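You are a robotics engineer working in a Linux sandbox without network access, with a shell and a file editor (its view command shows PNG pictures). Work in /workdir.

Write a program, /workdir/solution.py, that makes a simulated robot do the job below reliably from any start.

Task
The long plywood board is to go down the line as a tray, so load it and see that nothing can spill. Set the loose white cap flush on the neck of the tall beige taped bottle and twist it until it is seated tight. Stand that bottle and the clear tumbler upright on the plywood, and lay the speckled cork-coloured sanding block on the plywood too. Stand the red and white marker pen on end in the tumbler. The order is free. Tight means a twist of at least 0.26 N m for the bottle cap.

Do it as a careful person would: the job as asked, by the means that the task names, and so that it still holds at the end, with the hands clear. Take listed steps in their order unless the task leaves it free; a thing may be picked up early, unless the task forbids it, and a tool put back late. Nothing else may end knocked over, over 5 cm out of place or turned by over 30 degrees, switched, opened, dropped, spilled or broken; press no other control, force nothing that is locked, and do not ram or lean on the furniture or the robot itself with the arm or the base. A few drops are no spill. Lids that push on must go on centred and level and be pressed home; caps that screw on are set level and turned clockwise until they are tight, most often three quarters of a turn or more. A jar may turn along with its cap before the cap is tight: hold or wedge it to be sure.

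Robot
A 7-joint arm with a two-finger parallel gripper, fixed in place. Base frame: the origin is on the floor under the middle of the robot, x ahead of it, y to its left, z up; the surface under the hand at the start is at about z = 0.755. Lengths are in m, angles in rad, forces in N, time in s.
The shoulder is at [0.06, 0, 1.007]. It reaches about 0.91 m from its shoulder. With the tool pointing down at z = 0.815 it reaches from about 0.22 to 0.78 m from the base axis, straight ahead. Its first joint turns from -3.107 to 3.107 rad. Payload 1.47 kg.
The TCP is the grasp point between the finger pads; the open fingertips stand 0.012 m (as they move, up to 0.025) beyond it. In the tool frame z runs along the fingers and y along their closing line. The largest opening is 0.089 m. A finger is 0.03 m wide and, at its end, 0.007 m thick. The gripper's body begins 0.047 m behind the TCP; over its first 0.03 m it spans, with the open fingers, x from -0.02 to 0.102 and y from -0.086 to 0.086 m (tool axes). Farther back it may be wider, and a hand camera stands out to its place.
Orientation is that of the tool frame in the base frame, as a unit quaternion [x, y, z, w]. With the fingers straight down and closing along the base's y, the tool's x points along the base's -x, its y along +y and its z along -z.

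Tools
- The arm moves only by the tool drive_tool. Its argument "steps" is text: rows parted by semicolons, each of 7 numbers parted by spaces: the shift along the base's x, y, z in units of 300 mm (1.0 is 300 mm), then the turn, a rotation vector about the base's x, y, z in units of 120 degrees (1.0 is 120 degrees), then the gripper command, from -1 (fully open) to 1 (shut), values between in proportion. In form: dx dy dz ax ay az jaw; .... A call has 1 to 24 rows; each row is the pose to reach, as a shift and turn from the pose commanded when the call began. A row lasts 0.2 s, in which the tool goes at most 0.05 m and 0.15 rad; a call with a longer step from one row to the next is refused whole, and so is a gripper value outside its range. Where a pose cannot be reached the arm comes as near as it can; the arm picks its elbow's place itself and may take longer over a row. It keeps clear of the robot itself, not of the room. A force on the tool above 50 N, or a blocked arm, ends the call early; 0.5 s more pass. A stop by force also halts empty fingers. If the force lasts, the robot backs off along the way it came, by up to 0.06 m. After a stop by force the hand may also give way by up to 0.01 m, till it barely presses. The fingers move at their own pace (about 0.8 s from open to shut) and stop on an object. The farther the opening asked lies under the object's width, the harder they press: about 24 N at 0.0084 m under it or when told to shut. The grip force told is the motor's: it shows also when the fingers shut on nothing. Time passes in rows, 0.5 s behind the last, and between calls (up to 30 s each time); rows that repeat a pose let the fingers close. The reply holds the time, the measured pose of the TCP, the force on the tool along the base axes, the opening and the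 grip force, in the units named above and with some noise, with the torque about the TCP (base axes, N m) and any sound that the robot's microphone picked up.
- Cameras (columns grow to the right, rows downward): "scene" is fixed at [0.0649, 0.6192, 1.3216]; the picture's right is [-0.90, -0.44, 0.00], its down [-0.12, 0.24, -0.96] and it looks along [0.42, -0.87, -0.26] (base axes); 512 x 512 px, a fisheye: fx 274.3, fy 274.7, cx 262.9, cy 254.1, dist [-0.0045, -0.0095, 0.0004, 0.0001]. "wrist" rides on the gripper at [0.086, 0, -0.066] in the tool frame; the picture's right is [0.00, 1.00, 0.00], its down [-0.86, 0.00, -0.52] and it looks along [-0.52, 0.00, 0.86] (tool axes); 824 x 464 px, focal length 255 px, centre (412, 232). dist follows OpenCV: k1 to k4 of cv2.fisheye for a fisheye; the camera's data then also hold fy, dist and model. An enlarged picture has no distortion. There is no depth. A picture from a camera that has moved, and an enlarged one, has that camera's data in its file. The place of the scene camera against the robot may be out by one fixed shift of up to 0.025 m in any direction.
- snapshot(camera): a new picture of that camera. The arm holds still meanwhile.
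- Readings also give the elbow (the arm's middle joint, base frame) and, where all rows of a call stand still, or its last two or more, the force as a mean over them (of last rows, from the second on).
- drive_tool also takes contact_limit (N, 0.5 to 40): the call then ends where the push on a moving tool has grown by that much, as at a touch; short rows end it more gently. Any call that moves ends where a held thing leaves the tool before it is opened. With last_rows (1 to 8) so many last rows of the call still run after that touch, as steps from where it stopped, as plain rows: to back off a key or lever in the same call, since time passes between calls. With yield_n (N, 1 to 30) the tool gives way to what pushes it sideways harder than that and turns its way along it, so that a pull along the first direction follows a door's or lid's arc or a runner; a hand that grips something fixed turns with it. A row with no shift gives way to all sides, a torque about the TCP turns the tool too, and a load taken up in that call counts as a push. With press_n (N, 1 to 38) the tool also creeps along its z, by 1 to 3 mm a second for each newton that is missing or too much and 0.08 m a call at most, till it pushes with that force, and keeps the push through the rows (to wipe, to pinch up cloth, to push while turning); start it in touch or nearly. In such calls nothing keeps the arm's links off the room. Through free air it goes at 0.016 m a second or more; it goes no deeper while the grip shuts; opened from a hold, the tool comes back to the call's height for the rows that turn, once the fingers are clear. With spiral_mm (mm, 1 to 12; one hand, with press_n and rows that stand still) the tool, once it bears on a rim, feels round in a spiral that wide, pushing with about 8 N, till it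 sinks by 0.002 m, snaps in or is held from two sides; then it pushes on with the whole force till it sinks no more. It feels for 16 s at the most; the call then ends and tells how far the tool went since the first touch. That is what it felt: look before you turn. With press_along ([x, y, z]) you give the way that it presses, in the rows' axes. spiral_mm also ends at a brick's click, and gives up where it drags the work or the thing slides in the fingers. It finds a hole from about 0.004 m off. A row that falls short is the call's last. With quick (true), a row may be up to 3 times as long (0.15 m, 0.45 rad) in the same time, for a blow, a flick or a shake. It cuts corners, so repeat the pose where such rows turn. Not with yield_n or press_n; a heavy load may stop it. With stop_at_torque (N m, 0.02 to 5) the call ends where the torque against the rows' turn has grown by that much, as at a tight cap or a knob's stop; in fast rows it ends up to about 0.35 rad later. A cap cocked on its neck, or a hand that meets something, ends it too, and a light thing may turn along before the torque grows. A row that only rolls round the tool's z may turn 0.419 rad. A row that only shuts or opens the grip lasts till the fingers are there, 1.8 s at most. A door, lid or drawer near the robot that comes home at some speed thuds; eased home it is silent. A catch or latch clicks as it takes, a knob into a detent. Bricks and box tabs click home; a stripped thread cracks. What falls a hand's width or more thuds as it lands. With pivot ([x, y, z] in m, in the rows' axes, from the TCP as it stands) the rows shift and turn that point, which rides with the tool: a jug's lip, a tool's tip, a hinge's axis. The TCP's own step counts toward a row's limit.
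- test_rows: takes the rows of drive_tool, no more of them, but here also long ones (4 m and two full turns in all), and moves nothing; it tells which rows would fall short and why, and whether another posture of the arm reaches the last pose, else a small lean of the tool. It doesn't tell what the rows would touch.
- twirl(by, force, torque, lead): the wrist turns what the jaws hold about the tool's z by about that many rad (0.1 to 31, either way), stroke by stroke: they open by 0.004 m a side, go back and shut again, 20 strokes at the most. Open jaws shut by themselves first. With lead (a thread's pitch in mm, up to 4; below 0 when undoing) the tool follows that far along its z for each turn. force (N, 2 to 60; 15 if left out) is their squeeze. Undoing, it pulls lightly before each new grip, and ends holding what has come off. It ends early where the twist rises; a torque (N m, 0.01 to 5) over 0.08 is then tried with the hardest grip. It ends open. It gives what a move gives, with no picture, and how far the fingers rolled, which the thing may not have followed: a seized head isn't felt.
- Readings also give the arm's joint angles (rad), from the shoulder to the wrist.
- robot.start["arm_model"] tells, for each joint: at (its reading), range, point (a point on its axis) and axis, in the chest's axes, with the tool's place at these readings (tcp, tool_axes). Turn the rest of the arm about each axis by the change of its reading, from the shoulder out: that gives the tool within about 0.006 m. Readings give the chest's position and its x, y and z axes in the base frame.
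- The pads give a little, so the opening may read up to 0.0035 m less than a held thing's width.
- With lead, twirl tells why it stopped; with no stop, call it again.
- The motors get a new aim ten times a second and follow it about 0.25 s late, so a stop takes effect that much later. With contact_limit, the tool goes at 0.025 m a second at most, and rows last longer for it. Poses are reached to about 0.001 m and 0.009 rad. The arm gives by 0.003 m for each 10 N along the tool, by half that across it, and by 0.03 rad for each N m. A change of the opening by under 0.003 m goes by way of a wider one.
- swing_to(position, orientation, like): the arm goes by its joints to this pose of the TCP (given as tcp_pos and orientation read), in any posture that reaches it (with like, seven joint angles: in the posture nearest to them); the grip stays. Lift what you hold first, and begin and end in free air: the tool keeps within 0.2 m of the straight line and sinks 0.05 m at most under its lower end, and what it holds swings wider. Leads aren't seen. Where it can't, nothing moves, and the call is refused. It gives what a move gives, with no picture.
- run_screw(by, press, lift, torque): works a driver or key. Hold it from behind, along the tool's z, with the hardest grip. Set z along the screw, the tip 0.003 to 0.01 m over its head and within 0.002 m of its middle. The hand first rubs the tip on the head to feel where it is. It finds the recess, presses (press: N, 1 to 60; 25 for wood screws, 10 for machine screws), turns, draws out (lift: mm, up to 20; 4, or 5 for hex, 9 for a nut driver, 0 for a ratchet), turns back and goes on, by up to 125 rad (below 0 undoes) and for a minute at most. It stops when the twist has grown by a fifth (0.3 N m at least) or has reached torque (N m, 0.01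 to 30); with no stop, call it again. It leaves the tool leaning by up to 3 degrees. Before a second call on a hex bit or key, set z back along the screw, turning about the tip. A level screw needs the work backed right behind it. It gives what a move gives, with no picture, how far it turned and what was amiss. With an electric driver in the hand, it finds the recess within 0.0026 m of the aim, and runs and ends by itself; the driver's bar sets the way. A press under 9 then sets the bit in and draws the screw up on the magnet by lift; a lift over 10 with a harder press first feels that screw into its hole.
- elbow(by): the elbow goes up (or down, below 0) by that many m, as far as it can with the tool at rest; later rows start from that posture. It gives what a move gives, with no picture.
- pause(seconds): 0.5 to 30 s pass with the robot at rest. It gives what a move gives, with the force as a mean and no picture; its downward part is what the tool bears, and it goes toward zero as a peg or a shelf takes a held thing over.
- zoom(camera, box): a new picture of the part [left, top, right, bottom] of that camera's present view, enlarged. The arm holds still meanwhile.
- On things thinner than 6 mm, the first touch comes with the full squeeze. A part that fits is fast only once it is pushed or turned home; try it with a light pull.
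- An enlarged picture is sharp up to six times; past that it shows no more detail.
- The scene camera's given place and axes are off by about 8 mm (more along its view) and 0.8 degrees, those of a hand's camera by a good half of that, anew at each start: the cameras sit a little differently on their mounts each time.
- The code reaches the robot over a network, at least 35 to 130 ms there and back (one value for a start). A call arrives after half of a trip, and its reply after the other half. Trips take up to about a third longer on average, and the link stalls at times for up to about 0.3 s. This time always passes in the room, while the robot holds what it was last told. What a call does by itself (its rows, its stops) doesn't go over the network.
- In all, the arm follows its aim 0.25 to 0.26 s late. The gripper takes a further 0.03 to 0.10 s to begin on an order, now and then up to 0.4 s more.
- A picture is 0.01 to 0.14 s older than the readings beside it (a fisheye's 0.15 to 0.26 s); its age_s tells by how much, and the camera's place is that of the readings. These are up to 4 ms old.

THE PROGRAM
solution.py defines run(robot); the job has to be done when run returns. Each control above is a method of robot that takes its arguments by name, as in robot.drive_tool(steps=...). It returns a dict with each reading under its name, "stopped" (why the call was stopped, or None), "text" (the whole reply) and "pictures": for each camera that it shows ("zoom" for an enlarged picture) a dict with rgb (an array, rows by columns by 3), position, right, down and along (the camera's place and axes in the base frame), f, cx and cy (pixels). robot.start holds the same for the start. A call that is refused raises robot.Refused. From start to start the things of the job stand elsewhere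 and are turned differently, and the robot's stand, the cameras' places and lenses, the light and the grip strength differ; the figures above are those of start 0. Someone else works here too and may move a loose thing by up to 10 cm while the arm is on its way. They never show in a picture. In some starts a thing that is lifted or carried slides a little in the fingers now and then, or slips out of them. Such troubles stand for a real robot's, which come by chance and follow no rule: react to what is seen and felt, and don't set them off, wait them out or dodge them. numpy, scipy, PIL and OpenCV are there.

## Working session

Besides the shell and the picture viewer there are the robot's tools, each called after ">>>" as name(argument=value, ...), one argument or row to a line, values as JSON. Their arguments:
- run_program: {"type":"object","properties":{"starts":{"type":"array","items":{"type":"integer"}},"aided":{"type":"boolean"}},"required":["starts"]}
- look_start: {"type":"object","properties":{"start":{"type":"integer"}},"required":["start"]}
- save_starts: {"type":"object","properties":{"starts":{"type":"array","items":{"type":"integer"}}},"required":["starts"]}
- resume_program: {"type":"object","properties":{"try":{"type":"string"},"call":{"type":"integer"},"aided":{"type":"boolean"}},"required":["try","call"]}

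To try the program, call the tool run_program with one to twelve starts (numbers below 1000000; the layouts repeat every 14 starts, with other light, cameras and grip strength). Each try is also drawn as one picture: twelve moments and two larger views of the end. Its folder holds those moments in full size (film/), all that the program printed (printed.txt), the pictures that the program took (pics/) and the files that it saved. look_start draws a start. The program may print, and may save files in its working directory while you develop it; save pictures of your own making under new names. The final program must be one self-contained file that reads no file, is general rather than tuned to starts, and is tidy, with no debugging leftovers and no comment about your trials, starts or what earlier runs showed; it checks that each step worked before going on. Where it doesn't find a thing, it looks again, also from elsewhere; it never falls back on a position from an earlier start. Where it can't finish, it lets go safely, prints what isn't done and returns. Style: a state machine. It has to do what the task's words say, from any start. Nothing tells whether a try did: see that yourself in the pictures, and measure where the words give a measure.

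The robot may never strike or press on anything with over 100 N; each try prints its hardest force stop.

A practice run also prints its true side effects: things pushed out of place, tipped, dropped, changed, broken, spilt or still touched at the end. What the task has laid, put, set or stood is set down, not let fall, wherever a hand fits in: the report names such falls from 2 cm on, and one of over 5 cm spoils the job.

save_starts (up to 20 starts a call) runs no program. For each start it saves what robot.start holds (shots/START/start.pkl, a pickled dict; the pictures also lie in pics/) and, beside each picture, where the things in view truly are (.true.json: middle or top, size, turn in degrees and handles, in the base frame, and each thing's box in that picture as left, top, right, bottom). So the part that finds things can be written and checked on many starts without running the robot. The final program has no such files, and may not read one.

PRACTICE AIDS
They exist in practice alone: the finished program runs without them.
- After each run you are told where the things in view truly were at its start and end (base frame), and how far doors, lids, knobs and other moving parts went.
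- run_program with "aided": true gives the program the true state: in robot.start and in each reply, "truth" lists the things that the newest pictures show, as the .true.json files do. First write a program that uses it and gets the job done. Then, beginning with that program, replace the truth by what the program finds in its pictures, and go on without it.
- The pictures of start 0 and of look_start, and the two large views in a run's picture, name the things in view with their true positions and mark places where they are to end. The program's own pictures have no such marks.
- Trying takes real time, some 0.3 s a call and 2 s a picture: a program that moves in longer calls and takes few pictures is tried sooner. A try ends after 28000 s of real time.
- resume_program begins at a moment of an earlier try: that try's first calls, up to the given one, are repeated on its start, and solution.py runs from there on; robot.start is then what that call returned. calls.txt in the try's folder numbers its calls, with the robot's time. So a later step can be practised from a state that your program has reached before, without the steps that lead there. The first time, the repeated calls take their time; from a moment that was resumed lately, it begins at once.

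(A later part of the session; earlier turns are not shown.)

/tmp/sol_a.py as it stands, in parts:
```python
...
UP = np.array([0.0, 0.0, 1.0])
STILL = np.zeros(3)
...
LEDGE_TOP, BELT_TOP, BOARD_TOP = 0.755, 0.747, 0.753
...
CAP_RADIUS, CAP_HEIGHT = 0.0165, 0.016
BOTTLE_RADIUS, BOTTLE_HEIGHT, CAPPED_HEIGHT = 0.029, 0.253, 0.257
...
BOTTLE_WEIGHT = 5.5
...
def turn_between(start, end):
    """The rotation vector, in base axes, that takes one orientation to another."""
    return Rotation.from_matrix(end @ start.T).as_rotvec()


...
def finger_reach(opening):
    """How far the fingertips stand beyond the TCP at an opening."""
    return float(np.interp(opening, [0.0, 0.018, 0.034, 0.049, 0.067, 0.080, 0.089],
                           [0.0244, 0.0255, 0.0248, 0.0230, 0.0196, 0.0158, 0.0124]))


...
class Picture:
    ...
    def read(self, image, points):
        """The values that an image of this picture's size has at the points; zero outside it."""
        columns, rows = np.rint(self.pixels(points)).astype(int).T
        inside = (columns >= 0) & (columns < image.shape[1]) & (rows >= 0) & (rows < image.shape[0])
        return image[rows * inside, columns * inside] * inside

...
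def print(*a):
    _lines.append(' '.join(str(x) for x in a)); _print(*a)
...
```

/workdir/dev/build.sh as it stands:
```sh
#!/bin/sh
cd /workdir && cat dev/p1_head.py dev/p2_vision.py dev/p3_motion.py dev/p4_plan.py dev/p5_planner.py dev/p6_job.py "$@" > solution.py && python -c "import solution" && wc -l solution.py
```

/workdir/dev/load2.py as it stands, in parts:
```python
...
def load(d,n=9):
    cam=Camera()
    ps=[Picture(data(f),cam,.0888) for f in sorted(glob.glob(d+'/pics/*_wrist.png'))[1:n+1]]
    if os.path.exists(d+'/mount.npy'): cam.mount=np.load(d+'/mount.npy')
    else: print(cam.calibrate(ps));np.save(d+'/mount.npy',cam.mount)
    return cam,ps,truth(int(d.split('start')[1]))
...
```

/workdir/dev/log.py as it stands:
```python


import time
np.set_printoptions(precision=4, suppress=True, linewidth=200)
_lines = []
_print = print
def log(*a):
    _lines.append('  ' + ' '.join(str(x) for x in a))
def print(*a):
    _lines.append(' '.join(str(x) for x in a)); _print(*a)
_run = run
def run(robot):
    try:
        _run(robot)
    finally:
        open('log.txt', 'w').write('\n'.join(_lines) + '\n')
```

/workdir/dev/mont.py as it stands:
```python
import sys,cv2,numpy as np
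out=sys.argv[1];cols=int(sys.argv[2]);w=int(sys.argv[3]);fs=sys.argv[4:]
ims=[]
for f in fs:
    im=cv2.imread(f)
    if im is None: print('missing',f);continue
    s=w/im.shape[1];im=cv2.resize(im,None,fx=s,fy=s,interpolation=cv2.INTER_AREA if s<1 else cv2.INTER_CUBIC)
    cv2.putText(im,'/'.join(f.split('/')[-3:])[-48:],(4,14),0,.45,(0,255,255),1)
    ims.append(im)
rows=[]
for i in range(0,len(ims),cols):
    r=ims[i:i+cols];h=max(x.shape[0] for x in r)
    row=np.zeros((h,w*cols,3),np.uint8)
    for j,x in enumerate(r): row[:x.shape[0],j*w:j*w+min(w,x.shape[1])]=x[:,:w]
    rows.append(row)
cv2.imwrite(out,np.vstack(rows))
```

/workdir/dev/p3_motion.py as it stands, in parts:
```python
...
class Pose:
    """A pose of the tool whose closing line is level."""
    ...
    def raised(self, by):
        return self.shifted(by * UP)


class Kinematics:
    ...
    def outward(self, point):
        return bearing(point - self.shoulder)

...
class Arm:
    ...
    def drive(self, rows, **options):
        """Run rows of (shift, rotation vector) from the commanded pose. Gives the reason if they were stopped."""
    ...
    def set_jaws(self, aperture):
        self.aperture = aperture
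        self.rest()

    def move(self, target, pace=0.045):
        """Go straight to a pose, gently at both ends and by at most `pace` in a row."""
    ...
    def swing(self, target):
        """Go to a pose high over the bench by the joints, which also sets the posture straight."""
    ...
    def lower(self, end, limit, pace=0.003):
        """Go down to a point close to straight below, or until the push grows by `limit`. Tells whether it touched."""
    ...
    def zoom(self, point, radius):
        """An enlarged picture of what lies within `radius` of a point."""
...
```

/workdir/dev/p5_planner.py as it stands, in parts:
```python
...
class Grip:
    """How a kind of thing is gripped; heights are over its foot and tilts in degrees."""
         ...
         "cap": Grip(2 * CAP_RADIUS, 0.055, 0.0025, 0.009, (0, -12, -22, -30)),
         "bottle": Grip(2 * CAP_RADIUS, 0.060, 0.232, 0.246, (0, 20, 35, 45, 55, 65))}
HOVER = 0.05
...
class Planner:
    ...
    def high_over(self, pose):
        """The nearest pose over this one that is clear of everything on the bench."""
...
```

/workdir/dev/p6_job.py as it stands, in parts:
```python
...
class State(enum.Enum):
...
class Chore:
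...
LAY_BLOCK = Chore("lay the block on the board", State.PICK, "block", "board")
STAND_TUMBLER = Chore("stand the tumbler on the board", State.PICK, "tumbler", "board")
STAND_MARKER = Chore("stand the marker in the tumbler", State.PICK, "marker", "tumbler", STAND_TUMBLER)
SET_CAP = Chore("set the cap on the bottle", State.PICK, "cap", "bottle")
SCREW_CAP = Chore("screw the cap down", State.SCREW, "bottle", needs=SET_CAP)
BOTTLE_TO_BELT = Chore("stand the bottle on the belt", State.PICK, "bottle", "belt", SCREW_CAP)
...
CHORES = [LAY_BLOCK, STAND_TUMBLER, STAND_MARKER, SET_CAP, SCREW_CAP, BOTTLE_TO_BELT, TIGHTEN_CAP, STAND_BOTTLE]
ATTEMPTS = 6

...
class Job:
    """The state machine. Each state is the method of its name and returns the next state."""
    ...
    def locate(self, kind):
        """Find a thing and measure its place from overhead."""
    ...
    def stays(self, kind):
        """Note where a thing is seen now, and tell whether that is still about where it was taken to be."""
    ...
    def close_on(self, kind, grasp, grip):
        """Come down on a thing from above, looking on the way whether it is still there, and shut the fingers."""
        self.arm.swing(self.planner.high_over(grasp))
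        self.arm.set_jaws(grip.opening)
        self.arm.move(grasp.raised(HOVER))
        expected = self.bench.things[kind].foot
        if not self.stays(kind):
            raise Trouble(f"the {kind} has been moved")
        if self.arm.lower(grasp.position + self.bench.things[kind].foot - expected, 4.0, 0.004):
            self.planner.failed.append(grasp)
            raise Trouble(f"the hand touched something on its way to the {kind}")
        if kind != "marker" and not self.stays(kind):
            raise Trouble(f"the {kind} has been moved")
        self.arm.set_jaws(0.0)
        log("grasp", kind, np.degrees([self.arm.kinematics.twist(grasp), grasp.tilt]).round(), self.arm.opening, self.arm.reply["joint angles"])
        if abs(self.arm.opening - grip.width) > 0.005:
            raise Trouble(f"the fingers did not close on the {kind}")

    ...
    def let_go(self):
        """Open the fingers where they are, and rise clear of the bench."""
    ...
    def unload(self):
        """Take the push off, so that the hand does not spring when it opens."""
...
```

```bash
cd /workdir && grep -E "fit cap|^  (start|yield|twist|rest|press|\()" runs/022_start31/log.txt | cut -c1-130; head -32 runs/022_start32/log.txt | cut -c1-150; grep "put down\|grasp" runs/022_start32/log.txt | cut -c1-100
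```

```text
  fit cap True [0. 0. 0.] [ 0.  -0.5  7.2]
  fit cap True [-0.2  0.5  0. ] [0.  1.1 7. ]
  fit cap True [-0.8  0.2  0. ] [-1.1 -0.1  7.2]
  fit cap True [ 1.  -0.5  0. ] [1.4 0.1 7.2]
  fit cap True [ 1.  -1.2  0. ] [ 0.2 -1.7  7.2]
  fit cap True [-1.2  1.2  0. ] [-1.   1.  -2.4]
  start [0. 0. 0.] [0. 0. 0.] [-0.2  0.1  0. ] [-0.01  0.01  0.04] e [ 7. -7.] 
  yield [ 0.   0.1 -0.4] [-2. -7.  3.] [-1.7  0.5 20.9] [0.03 0.01 0.05] e [17. -4.] 
  yield [-0.2  0.2 -0.5] [-1. -6.  3.] [ 0.   0.2 25.1] [ 0.09 -0.02 -0.01] e [0. 1.] 
  twist [-0.1 -0.1 -1.3] [   2.   -8. -227.] [-0.1  0.2 25.2] [-0.01  0.11  0.06] e [-3. -2.] 
  twist [-0.1  0.  -8.4] [   4.   -7. -454.] [-0.1 -0.5 23.8] [0.08 0.02 0.01] e [0. 7.] 
  twist [  0.1   0.  -12.1] [  10.  -10. -676.] [-0.8  0.7 24. ] [ 0.08 -0.02  0.02] e [ 8. -3.] 
  twist [  0.1   0.4 -14. ] [  17.  -11. -899.] [ 0.2  0.4 24.6] [ 0.02 -0.07  0.04] e [ 1. -3.] 
  rest [  0.1   0.5 -14.1] [  18.   -9. -899.] [-0.   1.  25.4] [ 0.   -0.08  0.03] e [ 3. -8.] 
  start [0. 0. 0.] [0. 0. 0.] [-0.2 -0.1  0.3] [0.02 0.06 0.01] e [ 1. 10.] 
  press 6 [ 0.18 -0.37 26.17] [-0.0019  0.0013] [-0.2  0.  -0.4]
  press [-0.2  0.  -0.4] [ 1. -4.  4.] [ 0.2 -0.4 26.2] [-0.06  0.01  0.02] e [-2.  1.] 
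  (1, 0) [ 0.1 -0.4 -0.5] [-1.  4.  4.] [-1.2  0.2 25.6] [0.   0.   0.02] e [11. -2.] 
  (1, 0) [ 0.1 -0.4 -0.5] [-1.  4.  6.] [-1.6  0.2 25.7] [0.01 0.04 0.08] e [12. -1.] 
  (1, 0) [ 1.  -0.5 -0.4] [-1.  4.  4.] [-2.2  0.2 25.8] [0.01 0.04 0.03] e [17. -1.] 
  (-1, 0) [ 1.1 -0.5 -0.4] [-1.  4.  4.] [-2.4  0.5 25.9] [-0.03  0.12  0.  ] e [17. -5.] 
  (-1, 0) [ 0.5 -0.5 -0.5] [-1.  2.  4.] [-1.5  0.2 25.7] [-0.02  0.03  0.03] e [12. -2.] 
  (-1, 0) [ 0.5 -0.2 -0.5] [-1.  2.  4.] [-0.4  0.  25.6] [-0.02 -0.02  0.  ] e [ 4. -1.] 
  (-1, 0) [ 0.5 -0.2 -0.5] [-2.  3.  4.] [-0.4 -0.  25.6] [-0.07 -0.04 -0.04] e [ 4. -2.] 
  (-1, 0) [ 0.2 -0.1 -0.6] [-1.  2.  4.] [ 0.2  0.2 25.5] [-0.08  0.02 -0.01] e [-3. -4.] 
  (-1, 0) [ 0.1 -0.2 -0.6] [-1.  2.  3.] [ 0.5  0.5 25.8] [-0.01  0.01 -0.04] e [-4. -4.] 
  (1, 0) [ 0.  -0.2 -0.6] [-1.  2.  3.] [ 1.2  0.1 24.6] [-0.05  0.01 -0.11] e [-11.  -2.] 
  (1, 0) [ 0.  -0.3 -0.6] [-1.  2.  3.] [ 1.   0.2 24.6] [-0.03  0.04 -0.05] e [-11.  -3.] 
  (1, 0) [ 0.4 -0.4 -0.6] [-1.  4.  3.] [-1.2  0.8 24.3] [-0.03  0.06 -0.03] e [ 9. -8.] 
  (0, 1) [ 0.2 -0.3 -0.7] [-1.  2.  3.] [-0.4 -0.1 25.5] [-0.04  0.04 -0.07] e [ 2. -1.] 
  (0, 1) [ 0.3 -0.2 -0.6] [-2.  3.  0.] [-0.8 -1.  25.8] [-0.07  0.05 -0.04] e [5. 6.] 
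  (0, 1) [-0.1  0.  -0.6] [-6.  1.  0.] [ 0.6 -1.9 25.7] [-0.08 -0.02 -0.03] e [-5. 14.] 
  (0, -1) [ 0.1 -0.2 -0.6] [-2.  3.  0.] [ 0.1 -1.7 25.2] [-0.08  0.03 -0.05] e [-2. 12.] 
  (0, -1) [ 0.1 -0.3 -0.6] [-2.  3.  0.] [ 0.1 -1.4 25.7] [-0.07  0.05 -0.06] e [-3. 10.] 
  (0, -1) [ 0.  -0.5 -0.6] [-2.  3.  3.] [ 0.1 -0.8 25.4] [-0.03  0.01 -0.08] e [-1.  6.] 
  (0, -1) [ 0.  -0.6 -0.6] [-2.  3.  3.] [ 0.2 -0.6 25.6] [ 0.    0.03 -0.06] e [-3.  5.] 
  (0, -1) [ 0.  -1.4 -0.5] [-1.  2.  4.] [-1.8  0.  25.6] [-0.01  0.02  0.04] e [15. -1.] 
  spot bottle [0.5268 0.1072 0.755 ] yaw 0 score 0.81 off 0.5
  spot cap [0.4456 0.1227 0.755 ] yaw 0 score 0.89 off 0.8
  gauge [ 0.2  0.2 -0.2] 0.72
  spot cap [0.4454 0.122  0.755 ] yaw 0 score 0.76 off 0.7
  gauge [ 0.3  0.5 -0.2] 0.71
  spot cap [0.4465 0.1233 0.755 ] yaw 0 score 0.76 off 1.7
  grasp cap [-136.  -30.] 0.0323 [0.325, 0.061, -0.082, 2.637, 1.419, 0.374, 0.997]
  route [([0.439, 0.112, 1.075], -2.4), ([0.539, 0.102, 1.075], -0.6), ([0.539, 0.102, 1.075], -0.6)]
   [0.194, 0.497, -0.178, 1.061, 0.311, 2.054, 0.475]
  gauge [ 0.5 -0.1  0.3] 0.85
  spot bottle [0.5272 0.1071 0.755 ] yaw 0 score 0.79 off 0.4
  fit cap True [0. 0. 0.] [-0.2 -0.6  9.1]
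  fit cap True [0.2 0.2 0. ] [1.1 1.8 9.1]
  fit cap True [0.  0.2 0. ] [-0.4 -0.3  8.8]
  fit cap True [0.8 0.  0. ] [ 0.9 -0.9  8.8]
  fit cap True [-0.5  0.8  0. ] [-1.2  1.6  8.7]
  fit cap True [0.2 0.5 0. ] [ 1.  -0.4  8.9]
  fit cap True [0.  0.8 0. ] [0.4 1.2 9. ]
  fit cap True [-1.5  0.2  0. ] [-1.5  0.3  9.1]
  fit cap True [2.3 0.  0. ] [2.  0.2 8.9]
  fit cap True [-0.2  0.5  0. ] [-0.7  0.6  8.8]
  fit cap True [ 2.3 -1.5  0. ] [ 2.3 -1.3  8.9]
  fit cap True [-2.8  0.8  0. ] [-1.6  0.9  8.8]
  fit cap True [-1.8 -1.2  0. ] [-3.1 -1.4  8.9]
  fit cap True [-1.2 -1.5  0. ] [-0.7 -1.7  9. ]
  fit cap True [-3.   0.8  0. ] [-2.6  0.4  8.9]
  fit cap True [ 1.  -2.3  0. ] [ 0.3 -1.5  8.9]
DELIVER: the cap did not go onto the neck
  route [([0.54, 0.101, 1.094], -0.6), ([0.439, 0.112, 1.094], -2.4), ([0.439, 0.112, 0.811], -2.4)]
   [0.365, -0.028, -0.143, 2.665, 1.239, 0.396, 1.164]
  put down True -0.3 [-0.6  0.   0.5] 0.0323
  spot bottle [0.5269 0.1068 0.755 ] yaw 0 score 0.80 off 0.4
  grasp cap [-136.  -30.] 0.0323 [0.325, 0.061, -0.082, 2.637, 1.419, 0.374, 0.997]
  put down True -0.3 [-0.6  0.   0.5] 0.0323
  grasp cap [-136.  -30.] 0.0319 [0.318, 0.066, -0.086, 2.635, 1.403, 0.382, 1.004]
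  put down True -0.4 [-0.3 -0.6  0. ] 0.0319
  grasp cap [-136.  -30.] 0.0321 [0.319, 0.063, -0.087, 2.637, 1.393, 0.382, 1.014]
  put down True 3.9 [ 0.5 -0.1  0.5] 0.0328
  grasp cap [-136.  -30.] 0.0321 [0.314, 0.054, -0.086, 2.639, 1.388, 0.382, 1.021]
  put down True 1.7 [-0.9 -0.2  1. ] 0.0325
  grasp cap [-136.  -30.] 0.032 [0.312, 0.058, -0.082, 2.637, 1.382, 0.382, 1.023]
  put down True 3.8 [-1.4  0.1  0. ] 0.032
  grasp cap [-136.  -30.] 0.032 [0.319, 0.063, -0.093, 2.634, 1.386, 0.386, 1.021]
  put down True 5.6 [ 0.1  0.6 -0.1] 0.0318
```

```bash
cd /workdir && python - <<'E'
s=open('dev/p6_job.py').read()
def sub(a,b):
    global s
    assert s.count(a)==1,a
    s=s.replace(a,b)
a=s.index('SET_CAP = Chore'); b=s.index('ATTEMPTS = 6')
s=s[:a]+'''BOTTLE_TO_BELT = Chore("stand the bottle on the belt", State.PICK, "bottle", "belt")
SET_CAP = Chore("set the cap on the bottle", State.PICK, "cap", "bottle", BOTTLE_TO_BELT)
SCREW_CAP = Chore("screw the cap down", State.SCREW, "bottle", needs=SET_CAP)
TIGHTEN_CAP = Chore("twist the cap tight", State.TIGHTEN, "bottle", needs=SCREW_CAP)
STAND_BOTTLE = Chore("stand the bottle on the board", State.PICK, "bottle", "board", BOTTLE_TO_BELT)
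CHORES = [LAY_BLOCK, STAND_TUMBLER, STAND_MARKER, BOTTLE_TO_BELT, SET_CAP, SCREW_CAP, TIGHTEN_CAP, STAND_BOTTLE]
'''+s[b:]
sub('''self.arm.opening, self.arm.reply["joint angles"])
        if abs''','''self.arm.opening, self.arm.reply["grip_force"], self.arm.reply["joint angles"])
        if abs''')
open('dev/p6_job.py','w').write(s)
s=open('dev/p5_planner.py').read()
sub('"bottle": Grip(2 * CAP_RADIUS, 0.060, 0.232, 0.246,','"bottle": Grip(0.031, 0.060, 0.229, 0.246,')
open('dev/p5_planner.py','w').write(s)
E
cat > dev/e24.py <<'E'

CHORES[:] = [BOTTLE_TO_BELT, SET_CAP, SCREW_CAP, TIGHTEN_CAP]
def tighten(self):
    arm = self.arm
    def show(tag):
        f, t = arm.force, np.array(arm.reply["ft_torque"])
        e = (np.cross(UP, t) - (p0[2] - BELT_TOP) * f)[:2] / (f[2] + BOTTLE_WEIGHT)
        log(tag, (1000 * (arm.position - p0)).round(1), (1000 * turn_between(a0, arm.axes)).round(0), f.round(1), t, 'e', (1000 * e).round(0), arm.opening, (arm.reply["stopped"] or '')[:40])
    def truth():
        T = {t["name"]: t for t in arm.robot.zoom(camera="wrist", box=[200, 0, 624, 464])["truth"]}
        log('truth', [(T[k]["centre"], T[k]["yaw"], T[k]["tilt"]) for k in ("bottle cap", "taped bottle") if k in T])
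    for width in (0.020, 0.012):
        bottle = self.locate("bottle")
        pose = Pose(bottle.foot + (CAPPED_HEIGHT + finger_reach(width)) * UP, arm.kinematics.outward(bottle.foot) + 1.5)
        arm.swing(self.planner.high_over(pose)); arm.set_jaws(0.05); arm.move(pose.raised(.035))
        self.stays("bottle"); arm.set_jaws(width)
        arm.lower(pose.position + self.bench.things["bottle"].foot - bottle.foot - 0.005 * UP, 3, .002)
        p0 = arm.position; a0 = arm.axes; show('start'); truth()
        for i in range(2):
            arm.drive([(STILL, STILL)] * 12, press_n=36, yield_n=1); show('yield')
        for i in range(5):
            arm.drive([(STILL, -0.04 * r * UP) for r in range(1, 5)]); show('twist')
        truth()
        self.unload(); self.let_go()
    return State.END
Job.tighten = tighten
E
dev/build.sh dev/log.py dev/e24.py
```

```text
1466 solution.py
```

>>> run_program(
  starts=[31,32],
  aided=true,
)

```text
start 31: the program ran to its end; ended at 285 s after 167 calls; force stops 0; side effects: none; picture: runs/023_start31/film.png
truly, at the start (base frame, m): taped bottle middle [0.374, -0.358, 0.881], turned 32.0 degrees; sanding block middle [0.48, 0.138, 0.77], turned 89.0 degrees; long plywood offcut middle [0.832, 0.008, 0.75], turned -165.0 degrees; tumbler middle [0.427, -0.158, 0.801], turned -47.0 degrees; marker pen middle [0.47, 0.311, 0.764], turned 102.0 degrees
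truly, at the end (base frame, m): taped bottle middle [0.571, -0.284, 0.873], turned -46.0 degrees; sanding block middle [0.48, 0.138, 0.77], turned 89.0 degrees; long plywood offcut middle [0.832, 0.008, 0.75], turned -165.0 degrees; tumbler middle [0.427, -0.158, 0.801], turned -47.0 degrees; marker pen middle [0.47, 0.311, 0.764], turned 102.0 degrees; bottle cap middle [0.571, -0.284, 0.996], turned 131.0 degrees; pliers handle middle [0.465, -0.501, 0.76], turned to 0.0 degrees (shut 0.0, open 30.0); lasting pliers middle [0.485, -0.513, 0.76], turned 153.0 degrees
truly, parts that move: pliers handle turns from 0 (shut) to 30 (open) degrees: 0 at the start, 0 to 0 on the way, 0 at the end
DELIVER: the bottle slipped out of the fingers
Not done: twist the cap tight.

start 32: the program ran to its end; ended at 290 s after 165 calls; force stops 0; side effects: none; picture: runs/023_start32/film.png
truly, at the start (base frame, m): taped bottle middle [0.526, 0.106, 0.881], turned -14.0 degrees; sanding block middle [0.201, 0.443, 0.77], turned 143.0 degrees; long plywood offcut middle [0.351, 0.547, 0.75], turned -139.0 degrees; tumbler middle [0.388, 0.203, 0.801], turned -126.0 degrees; marker pen middle [0.098, 0.566, 0.764], turned 147.0 degrees; bottle cap middle [0.445, 0.121, 0.763], turned 135.0 degrees
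truly, at the end (base frame, m): taped bottle middle [0.598, 0.21, 0.873], turned -86.0 degrees; sanding block middle [0.201, 0.443, 0.77], turned 143.0 degrees; long plywood offcut middle [0.351, 0.547, 0.75], turned -139.0 degrees; tumbler middle [0.388, 0.203, 0.801], turned -126.0 degrees; marker pen middle [0.098, 0.566, 0.764], turned 147.0 degrees; bottle cap middle [0.598, 0.21, 0.996], turned -175.0 degrees; pliers handle middle [0.648, 0.009, 0.76], turned to 0.0 degrees (shut 0.0, open 30.0); lasting pliers middle [0.67, 0.015, 0.76], turned -162.0 degrees
truly, parts that move: pliers handle turns from 0 (shut) to 30 (open) degrees: 0 at the start, 0 to 0 on the way, 0 at the end
Not done: twist the cap tight.
```

```bash
cd /workdir && grep -hE "^[A-Z]|grasp|put down|sunk|fit cap|^  (start|yield|twist|rest|press|truth|\()" runs/023_start3*/log.txt | cut -c1-130
```

```text
  grasp bottle [0. 0.] 0.0278 22.7 [-0.808, 0.002, -0.037, 1.922, -0.005, 1.218, 0.012]
DELIVER: the bottle slipped out of the fingers
  grasp bottle [0. 0.] 0.0274 22.8 [-0.798, -0.002, -0.047, 1.925, -0.002, 1.216, 0.0]
  put down True 0.9 [ 0.1 -0.6 -5.6] 0.0274
  grasp cap [-34.   0.] 0.0326 22.9 [-0.602, 0.185, -0.024, 2.426, 0.007, 0.531, 0.599]
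  fit cap True [0. 0. 0.] [-0.1 -0.1 -0.6]
  grasp bottle [143.   0.] 0.0325 22.5 [-0.522, 0.417, 0.04, 1.342, -0.017, 1.384, -2.492]
  sunk 0.0028999999999999027 None
  start [0. 0. 0.] [0. 0. 0.] [-0.1  0.4  0.4] [ 0.02  0.05 -0.02] e [ -4. -16.] 0.0194 stopped in row 20: the force on the tool
  truth [([0.582, -0.279, 0.996], -177.0, 0), ([0.582, -0.279, 0.873], -3.0, 0)]
  yield [-0.8  0.5 -0.8] [-10. -15.   2.] [-2.2  1.  28.2] [-0.01  0.07  0.  ] e [17. -9.] 0.022 
  yield [-1.3  0.8 -0.9] [-11. -17.   2.] [-0.6  0.2 36. ] [ 0.02 -0.06  0.02] e [ 5. -1.] 0.0226 
  twist [-1.2  0.8 -0.9] [  -6.  -18. -149.] [ 0.5 -0.1 34.8] [-0.07 -0.01  0.33] e [-3. -1.] 0.0221 
  twist [-0.3  0.5 -1.1] [  -4.  -19. -306.] [ 1.5  0.2 36.2] [-0.14 -0.06  0.3 ] e [-9. -5.] 0.0221 
  twist [-0.9 -1.1 -1.3] [   1.  -24. -475.] [ 2.4 -2.9 34.1] [-0.34  0.02  0.22] e [-18.  12.] 0.0221 
  twist [-2.6 -2.4 -1.1] [  -2.  -23. -637.] [ 0.4 -3.4 35.1] [-0.37  0.1   0.2 ] e [-5. 14.] 0.0221 
  twist [-3.6 -3.4 -1.3] [   4.  -23. -798.] [-0.6 -4.  34.8] [-0.27  0.28  0.22] e [-3. 21.] 0.0224 
  truth [([0.577, -0.281, 0.996], 153.0, 0), ([0.577, -0.281, 0.874], -25.0, 0)]
  start [0. 0. 0.] [0. 0. 0.] [-0.4  0.3  0.5] [ 0.03  0.02 -0.01] e [15. -9.] 0.0121 stopped in row 20: the force on the tool
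  truth [([0.576, -0.282, 0.996], 153.0, 0), ([0.576, -0.282, 0.873], -25.0, 0)]
  yield [-0.6  0.  -0.6] [-11. -13.  -3.] [-2.3  1.  28.4] [0.08 0.07 0.  ] e [17. -6.] 0.0133 
  yield [-0.9  0.4 -0.8] [-11. -13.  -3.] [-0.1 -0.  35.6] [-0.05 -0.06  0.  ] e [ 2. -1.] 0.0135 
  twist [-0.9  0.5 -0.9] [ -13.  -21. -149.] [ 1.1 -0.1 35.7] [-0.16 -0.07  0.35] e [-6. -3.] 0.0131 
  twist [-0.3  0.5 -1. ] [ -10.  -24. -306.] [ 1.8 -1.2 33.9] [-0.3   0.01  0.31] e [-13.   1.] 0.0131 
  twist [-1.6 -1.4 -0.8] [  -6.  -22. -473.] [ 2.3 -2.7 36. ] [-0.36  0.05  0.16] e [-17.  10.] 0.0131 
  twist [-2.6 -3.1 -0.8] [  -4.  -26. -635.] [ 0.8 -4.3 35.2] [-0.36  0.16  0.25] e [-9. 21.] 0.0137 
  twist [-3.4 -3.6 -1.1] [   3.  -18. -795.] [-0.1 -4.4 36.8] [-0.28  0.33  0.18] e [-7. 23.] 0.0137 
  truth [([0.571, -0.283, 0.996], 131.0, 0), ([0.571, -0.284, 0.874], -46.0, 0)]
Not done: twist the cap tight.
  grasp bottle [0. 0.] 0.0275 27.8 [0.215, 0.003, 0.014, 1.915, -0.002, 1.222, -0.002]
  put down True 3.2 [-0.4  0.1 -4.6] 0.0271
  grasp cap [-34.   0.] 0.0324 27.7 [0.274, 0.143, 0.033, 2.489, -0.021, 0.511, 0.623]
  fit cap True [0. 0. 0.] [ 0.5 -0.3  8.9]
  fit cap True [-0.5  0.   0. ] [-0.6 -0.1  8.9]
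  fit cap True [0.8 0.8 0. ] [0.4 1.5 9.1]
  fit cap True [1.2 0.5 0. ] [1.6 0.2 8.7]
  fit cap True [-1.5 -0.8  0. ] [-1.8 -0.8  9.1]
  fit cap True [0.  0.5 0. ] [1.  0.6 8.8]
  fit cap True [-0.5 -1.2  0. ] [-1.1 -0.9  8.6]
  fit cap True [-1.  1.  0.] [-1.2  0.9  9. ]
  fit cap True [ 0.2 -1.5  0. ] [-0.3 -1.1 -4.2]
  grasp bottle [143.   0.] 0.0323 27.7 [0.346, 0.375, 0.054, 1.407, -0.026, 1.36, -2.485]
  sunk 0.0026000000000001577 None
  start [0. 0. 0.] [0. 0. 0.] [-1.   0.7  0. ] [ 0.   -0.01  0.02] e [ 53. -36.] 0.0198 stopped in row 20: the force on the tool
  truth [([0.602, 0.219, 0.996], -127.0, 0), ([0.602, 0.219, 0.873], -50.0, 0)]
  yield [-0.8 -0.1 -0.8] [ -0. -17.  -0.] [-2.3 -0.5 28.5] [-0.05  0.13  0.  ] e [15.  3.] 0.0204 
  yield [-1.1 -0.2 -0.8] [  0. -20.  -0.] [ 0.3  0.7 36. ] [-0.06  0.05 -0.02] e [-3. -6.] 0.0209 
  twist [-0.5 -0.2 -0.8] [   3.  -10. -147.] [ 0.3 -0.4 35.2] [-0.09 -0.06  0.39] e [-1.  1.] 0.0201 
  twist [-0.8 -0.2 -1. ] [   6.  -17. -308.] [ 0.5  0.1 37.5] [-0.11 -0.14  0.37] e [-0. -3.] 0.0201 
  twist [ 0.  -0.4 -1.1] [  10.  -15. -472.] [ 3.1  0.  35.2] [-0.26 -0.24  0.31] e [-16.  -6.] 0.0201 
  twist [ 0.  -1.9 -1. ] [   8.  -14. -630.] [ 2.9 -0.3 34.3] [-0.27 -0.22  0.25] e [-15.  -5.] 0.0201 
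  twist [ 0.6 -3.7 -1.1] [  12.   -9. -792.] [ 1.5 -2.6 36.1] [-0.38 -0.06  0.24] e [-9.  8.] 0.0208 
  truth [([0.6, 0.215, 0.996], -156.0, 0), ([0.6, 0.215, 0.874], -67.0, 0)]
  start [0. 0. 0.] [0. 0. 0.] [-0.6  0.6  1.1] [-0.01  0.01  0.  ] e [ 24. -27.] 0.012 stopped in row 21: the force on the tool
  truth [([0.6, 0.214, 0.996], -156.0, 0), ([0.6, 0.214, 0.874], -67.0, 0)]
  yield [-0.5  0.2 -0.6] [ -3. -18.  -1.] [-2.5 -0.8 28.3] [-0.01  0.09 -0.01] e [18.  7.] 0.0131 
  yield [-1.1  0.1 -0.7] [ -1. -22.  -3.] [-0.   0.3 35.8] [ 0.03 -0.01  0.04] e [ 0. -1.] 0.0136 
  twist [-0.8  0.  -0.8] [   8.  -20. -145.] [-0.1 -0.1 36. ] [-0.09 -0.12  0.41] e [ 4. -1.] 0.0126 
  twist [-0.2  0.3 -1. ] [   7.  -17. -308.] [ 2.1  0.4 36.2] [-0.14 -0.13  0.29] e [-11.  -6.] 0.0126 
  twist [ 0.3 -0.9 -0.9] [  12.  -23. -475.] [ 4.   0.2 35.2] [-0.29 -0.21  0.25] e [-23.  -9.] 0.0126 
  twist [ 0.8 -2.7 -0.8] [  14.  -22. -638.] [ 3.1 -1.  36.5] [-0.41 -0.17  0.23] e [-17.  -3.] 0.0132 
  twist [ 0.7 -3.6 -0.9] [   9.  -15. -798.] [ 2.  -4.4 36.9] [-0.48 -0.01  0.21] e [-13.  18.] 0.0132 
  truth [([0.598, 0.211, 0.996], -175.0, 0), ([0.598, 0.21, 0.874], -86.0, 0)]
Not done: twist the cap tight.
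```

```bash
cd /workdir && head -20 runs/023_start31/log.txt | cut -c1-170; sed -n 36,52p runs/023_start31/calls.txt; python dev/mont.py /tmp/a.png 3 560 $(ls runs/023_start31/pics/*.png | sed -n 12,17p)
```

```text
  spot bottle [ 0.3745 -0.3579  0.755 ] yaw 0 score 0.84 off 0.8
  gauge [ 0.5 -0.3  0.8] 0.93
  spot bottle [ 0.375  -0.3574  0.755 ] yaw 0 score 0.85 off 0.7
  gauge [ 0.5 -0.5  0.5] 0.78
  spot bottle [ 0.3752 -0.3578  0.755 ] yaw 0 score 0.74 off 0.4
  grasp bottle [0. 0.] 0.0278 22.7 [-0.808, 0.002, -0.037, 1.922, -0.005, 1.218, 0.012]
  route [([0.376, -0.358, 1.033], -0.0), ([0.58, -0.28, 1.033], 0.0), ([0.58, -0.28, 1.025], 0.0)]
DELIVER: the bottle slipped out of the fingers
  spot bottle [ 0.3749 -0.3564  0.755 ] yaw 0 score 0.85 off 2.9
  gauge [ 0.4 -0.3  0.6] 0.94
  spot bottle [ 0.3759 -0.3562  0.755 ] yaw 0 score 0.86 off 1.0
  gauge [ 0.5 -0.4  0.4] 0.79
  spot bottle [ 0.3757 -0.3561  0.755 ] yaw 0 score 0.74 off 0.2
  grasp bottle [0. 0.] 0.0274 22.8 [-0.798, -0.002, -0.047, 1.925, -0.002, 1.216, 0.0]
  route [([0.376, -0.356, 1.032], 0.0), ([0.58, -0.28, 1.032], 0.0), ([0.58, -0.28, 1.024], 0.0)]
   [-0.567, 0.41, 0.098, 1.34, -0.04, 1.391, 0.026]
  route [([0.58, -0.28, 1.024], 0.0)]
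   [-0.567, 0.41, 0.098, 1.34, -0.042, 1.393, 0.017]
  put down True 0.9 [ 0.1 -0.6 -5.6] 0.0274
  spot bottle [ 0.5817 -0.2805  0.747 ] yaw 0 score 0.82 off 1.3
36 70.9 s drive_tool
37 72.0 s pause
38 72.0 s zoom
39 75.5 s drive_tool
40 76.9 s drive_tool
41 78.5 s drive_tool
42 79.8 s drive_tool
43 80.8 s drive_tool
44 82.6 s drive_tool
45 84.1 s swing_to
46 85.2 s pause
47 85.3 s zoom
48 87.8 s swing_to
49 89.4 s drive_tool
50 90.5 s drive_tool
51 91.5 s pause
52 91.6 s zoom
```

View /tmp/a.png

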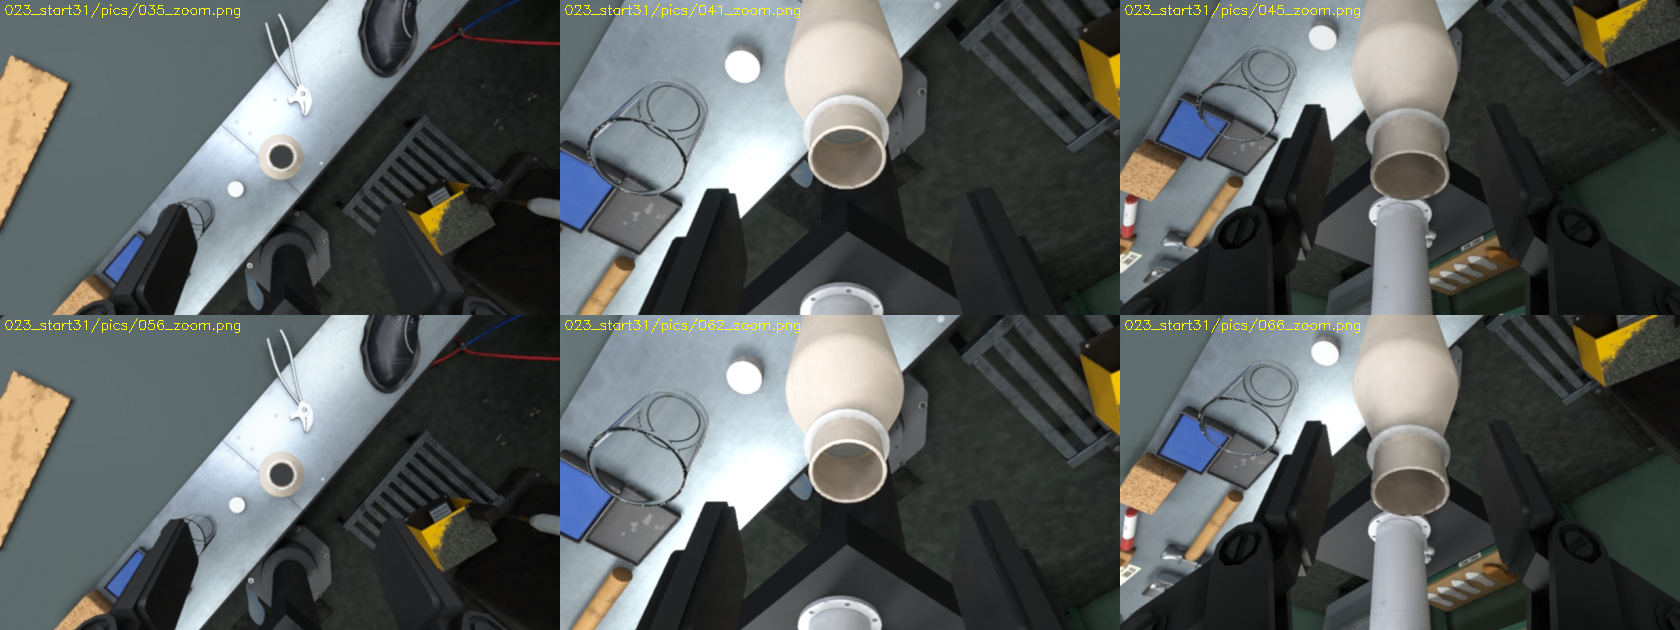

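```bash
cd /workdir && sed -n 1,32p runs/017_start33/calls.txt | awk '{printf "%s:%s ", $1,$4}'; python - <<'E'
import json,glob,math
for f in sorted(glob.glob('/workdir/runs/017_start33/pics/*_wrist.json'))[:12]:
    d=json.load(open(f)); print(f[-14:],d['position'],round(math.degrees(math.atan2(d['position'][1],d['position'][0]-.06))))
E
```

```text
1:swing_to 2:pause 3:snapshot 4:swing_to 5:pause 6:snapshot 7:swing_to 8:pause 9:snapshot 10:swing_to 11:pause 12:snapshot 13:swing_to 14:pause 15:snapshot 16:swing_to 17:pause 18:snapshot 19:swing_to 20:pause 21:snapshot 22:swing_to 23:pause 24:snapshot 25:drive_tool 26:drive_tool 27:swing_to 28:pause 29:snapshot 30:swing_to 31:pause 32:snapshot 000_wrist.json [0.2965, -0.2586, 1.2864] -48
003_wrist.json [0.3771, 0.1698, 1.2707] 28
007_wrist.json [0.4396, 0.1786, 1.2703] 25
010_wrist.json [0.6676, 0.1201, 1.2308] 11
014_wrist.json [0.6791, -0.0304, 1.2404] -3
017_wrist.json [0.5562, 0.0623, 1.2403] 7
021_wrist.json [0.4314, -0.1954, 1.2702] -28
024_wrist.json [0.5018, -0.2332, 1.2405] -28
028_wrist.json [0.5131, -0.3923, 1.2305] -41
035_wrist.json [0.3781, 0.1702, 1.2708] 28
039_wrist.json [0.4398, 0.1789, 1.2706] 25
042_wrist.json [0.6683, 0.121, 1.2308] 11
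```

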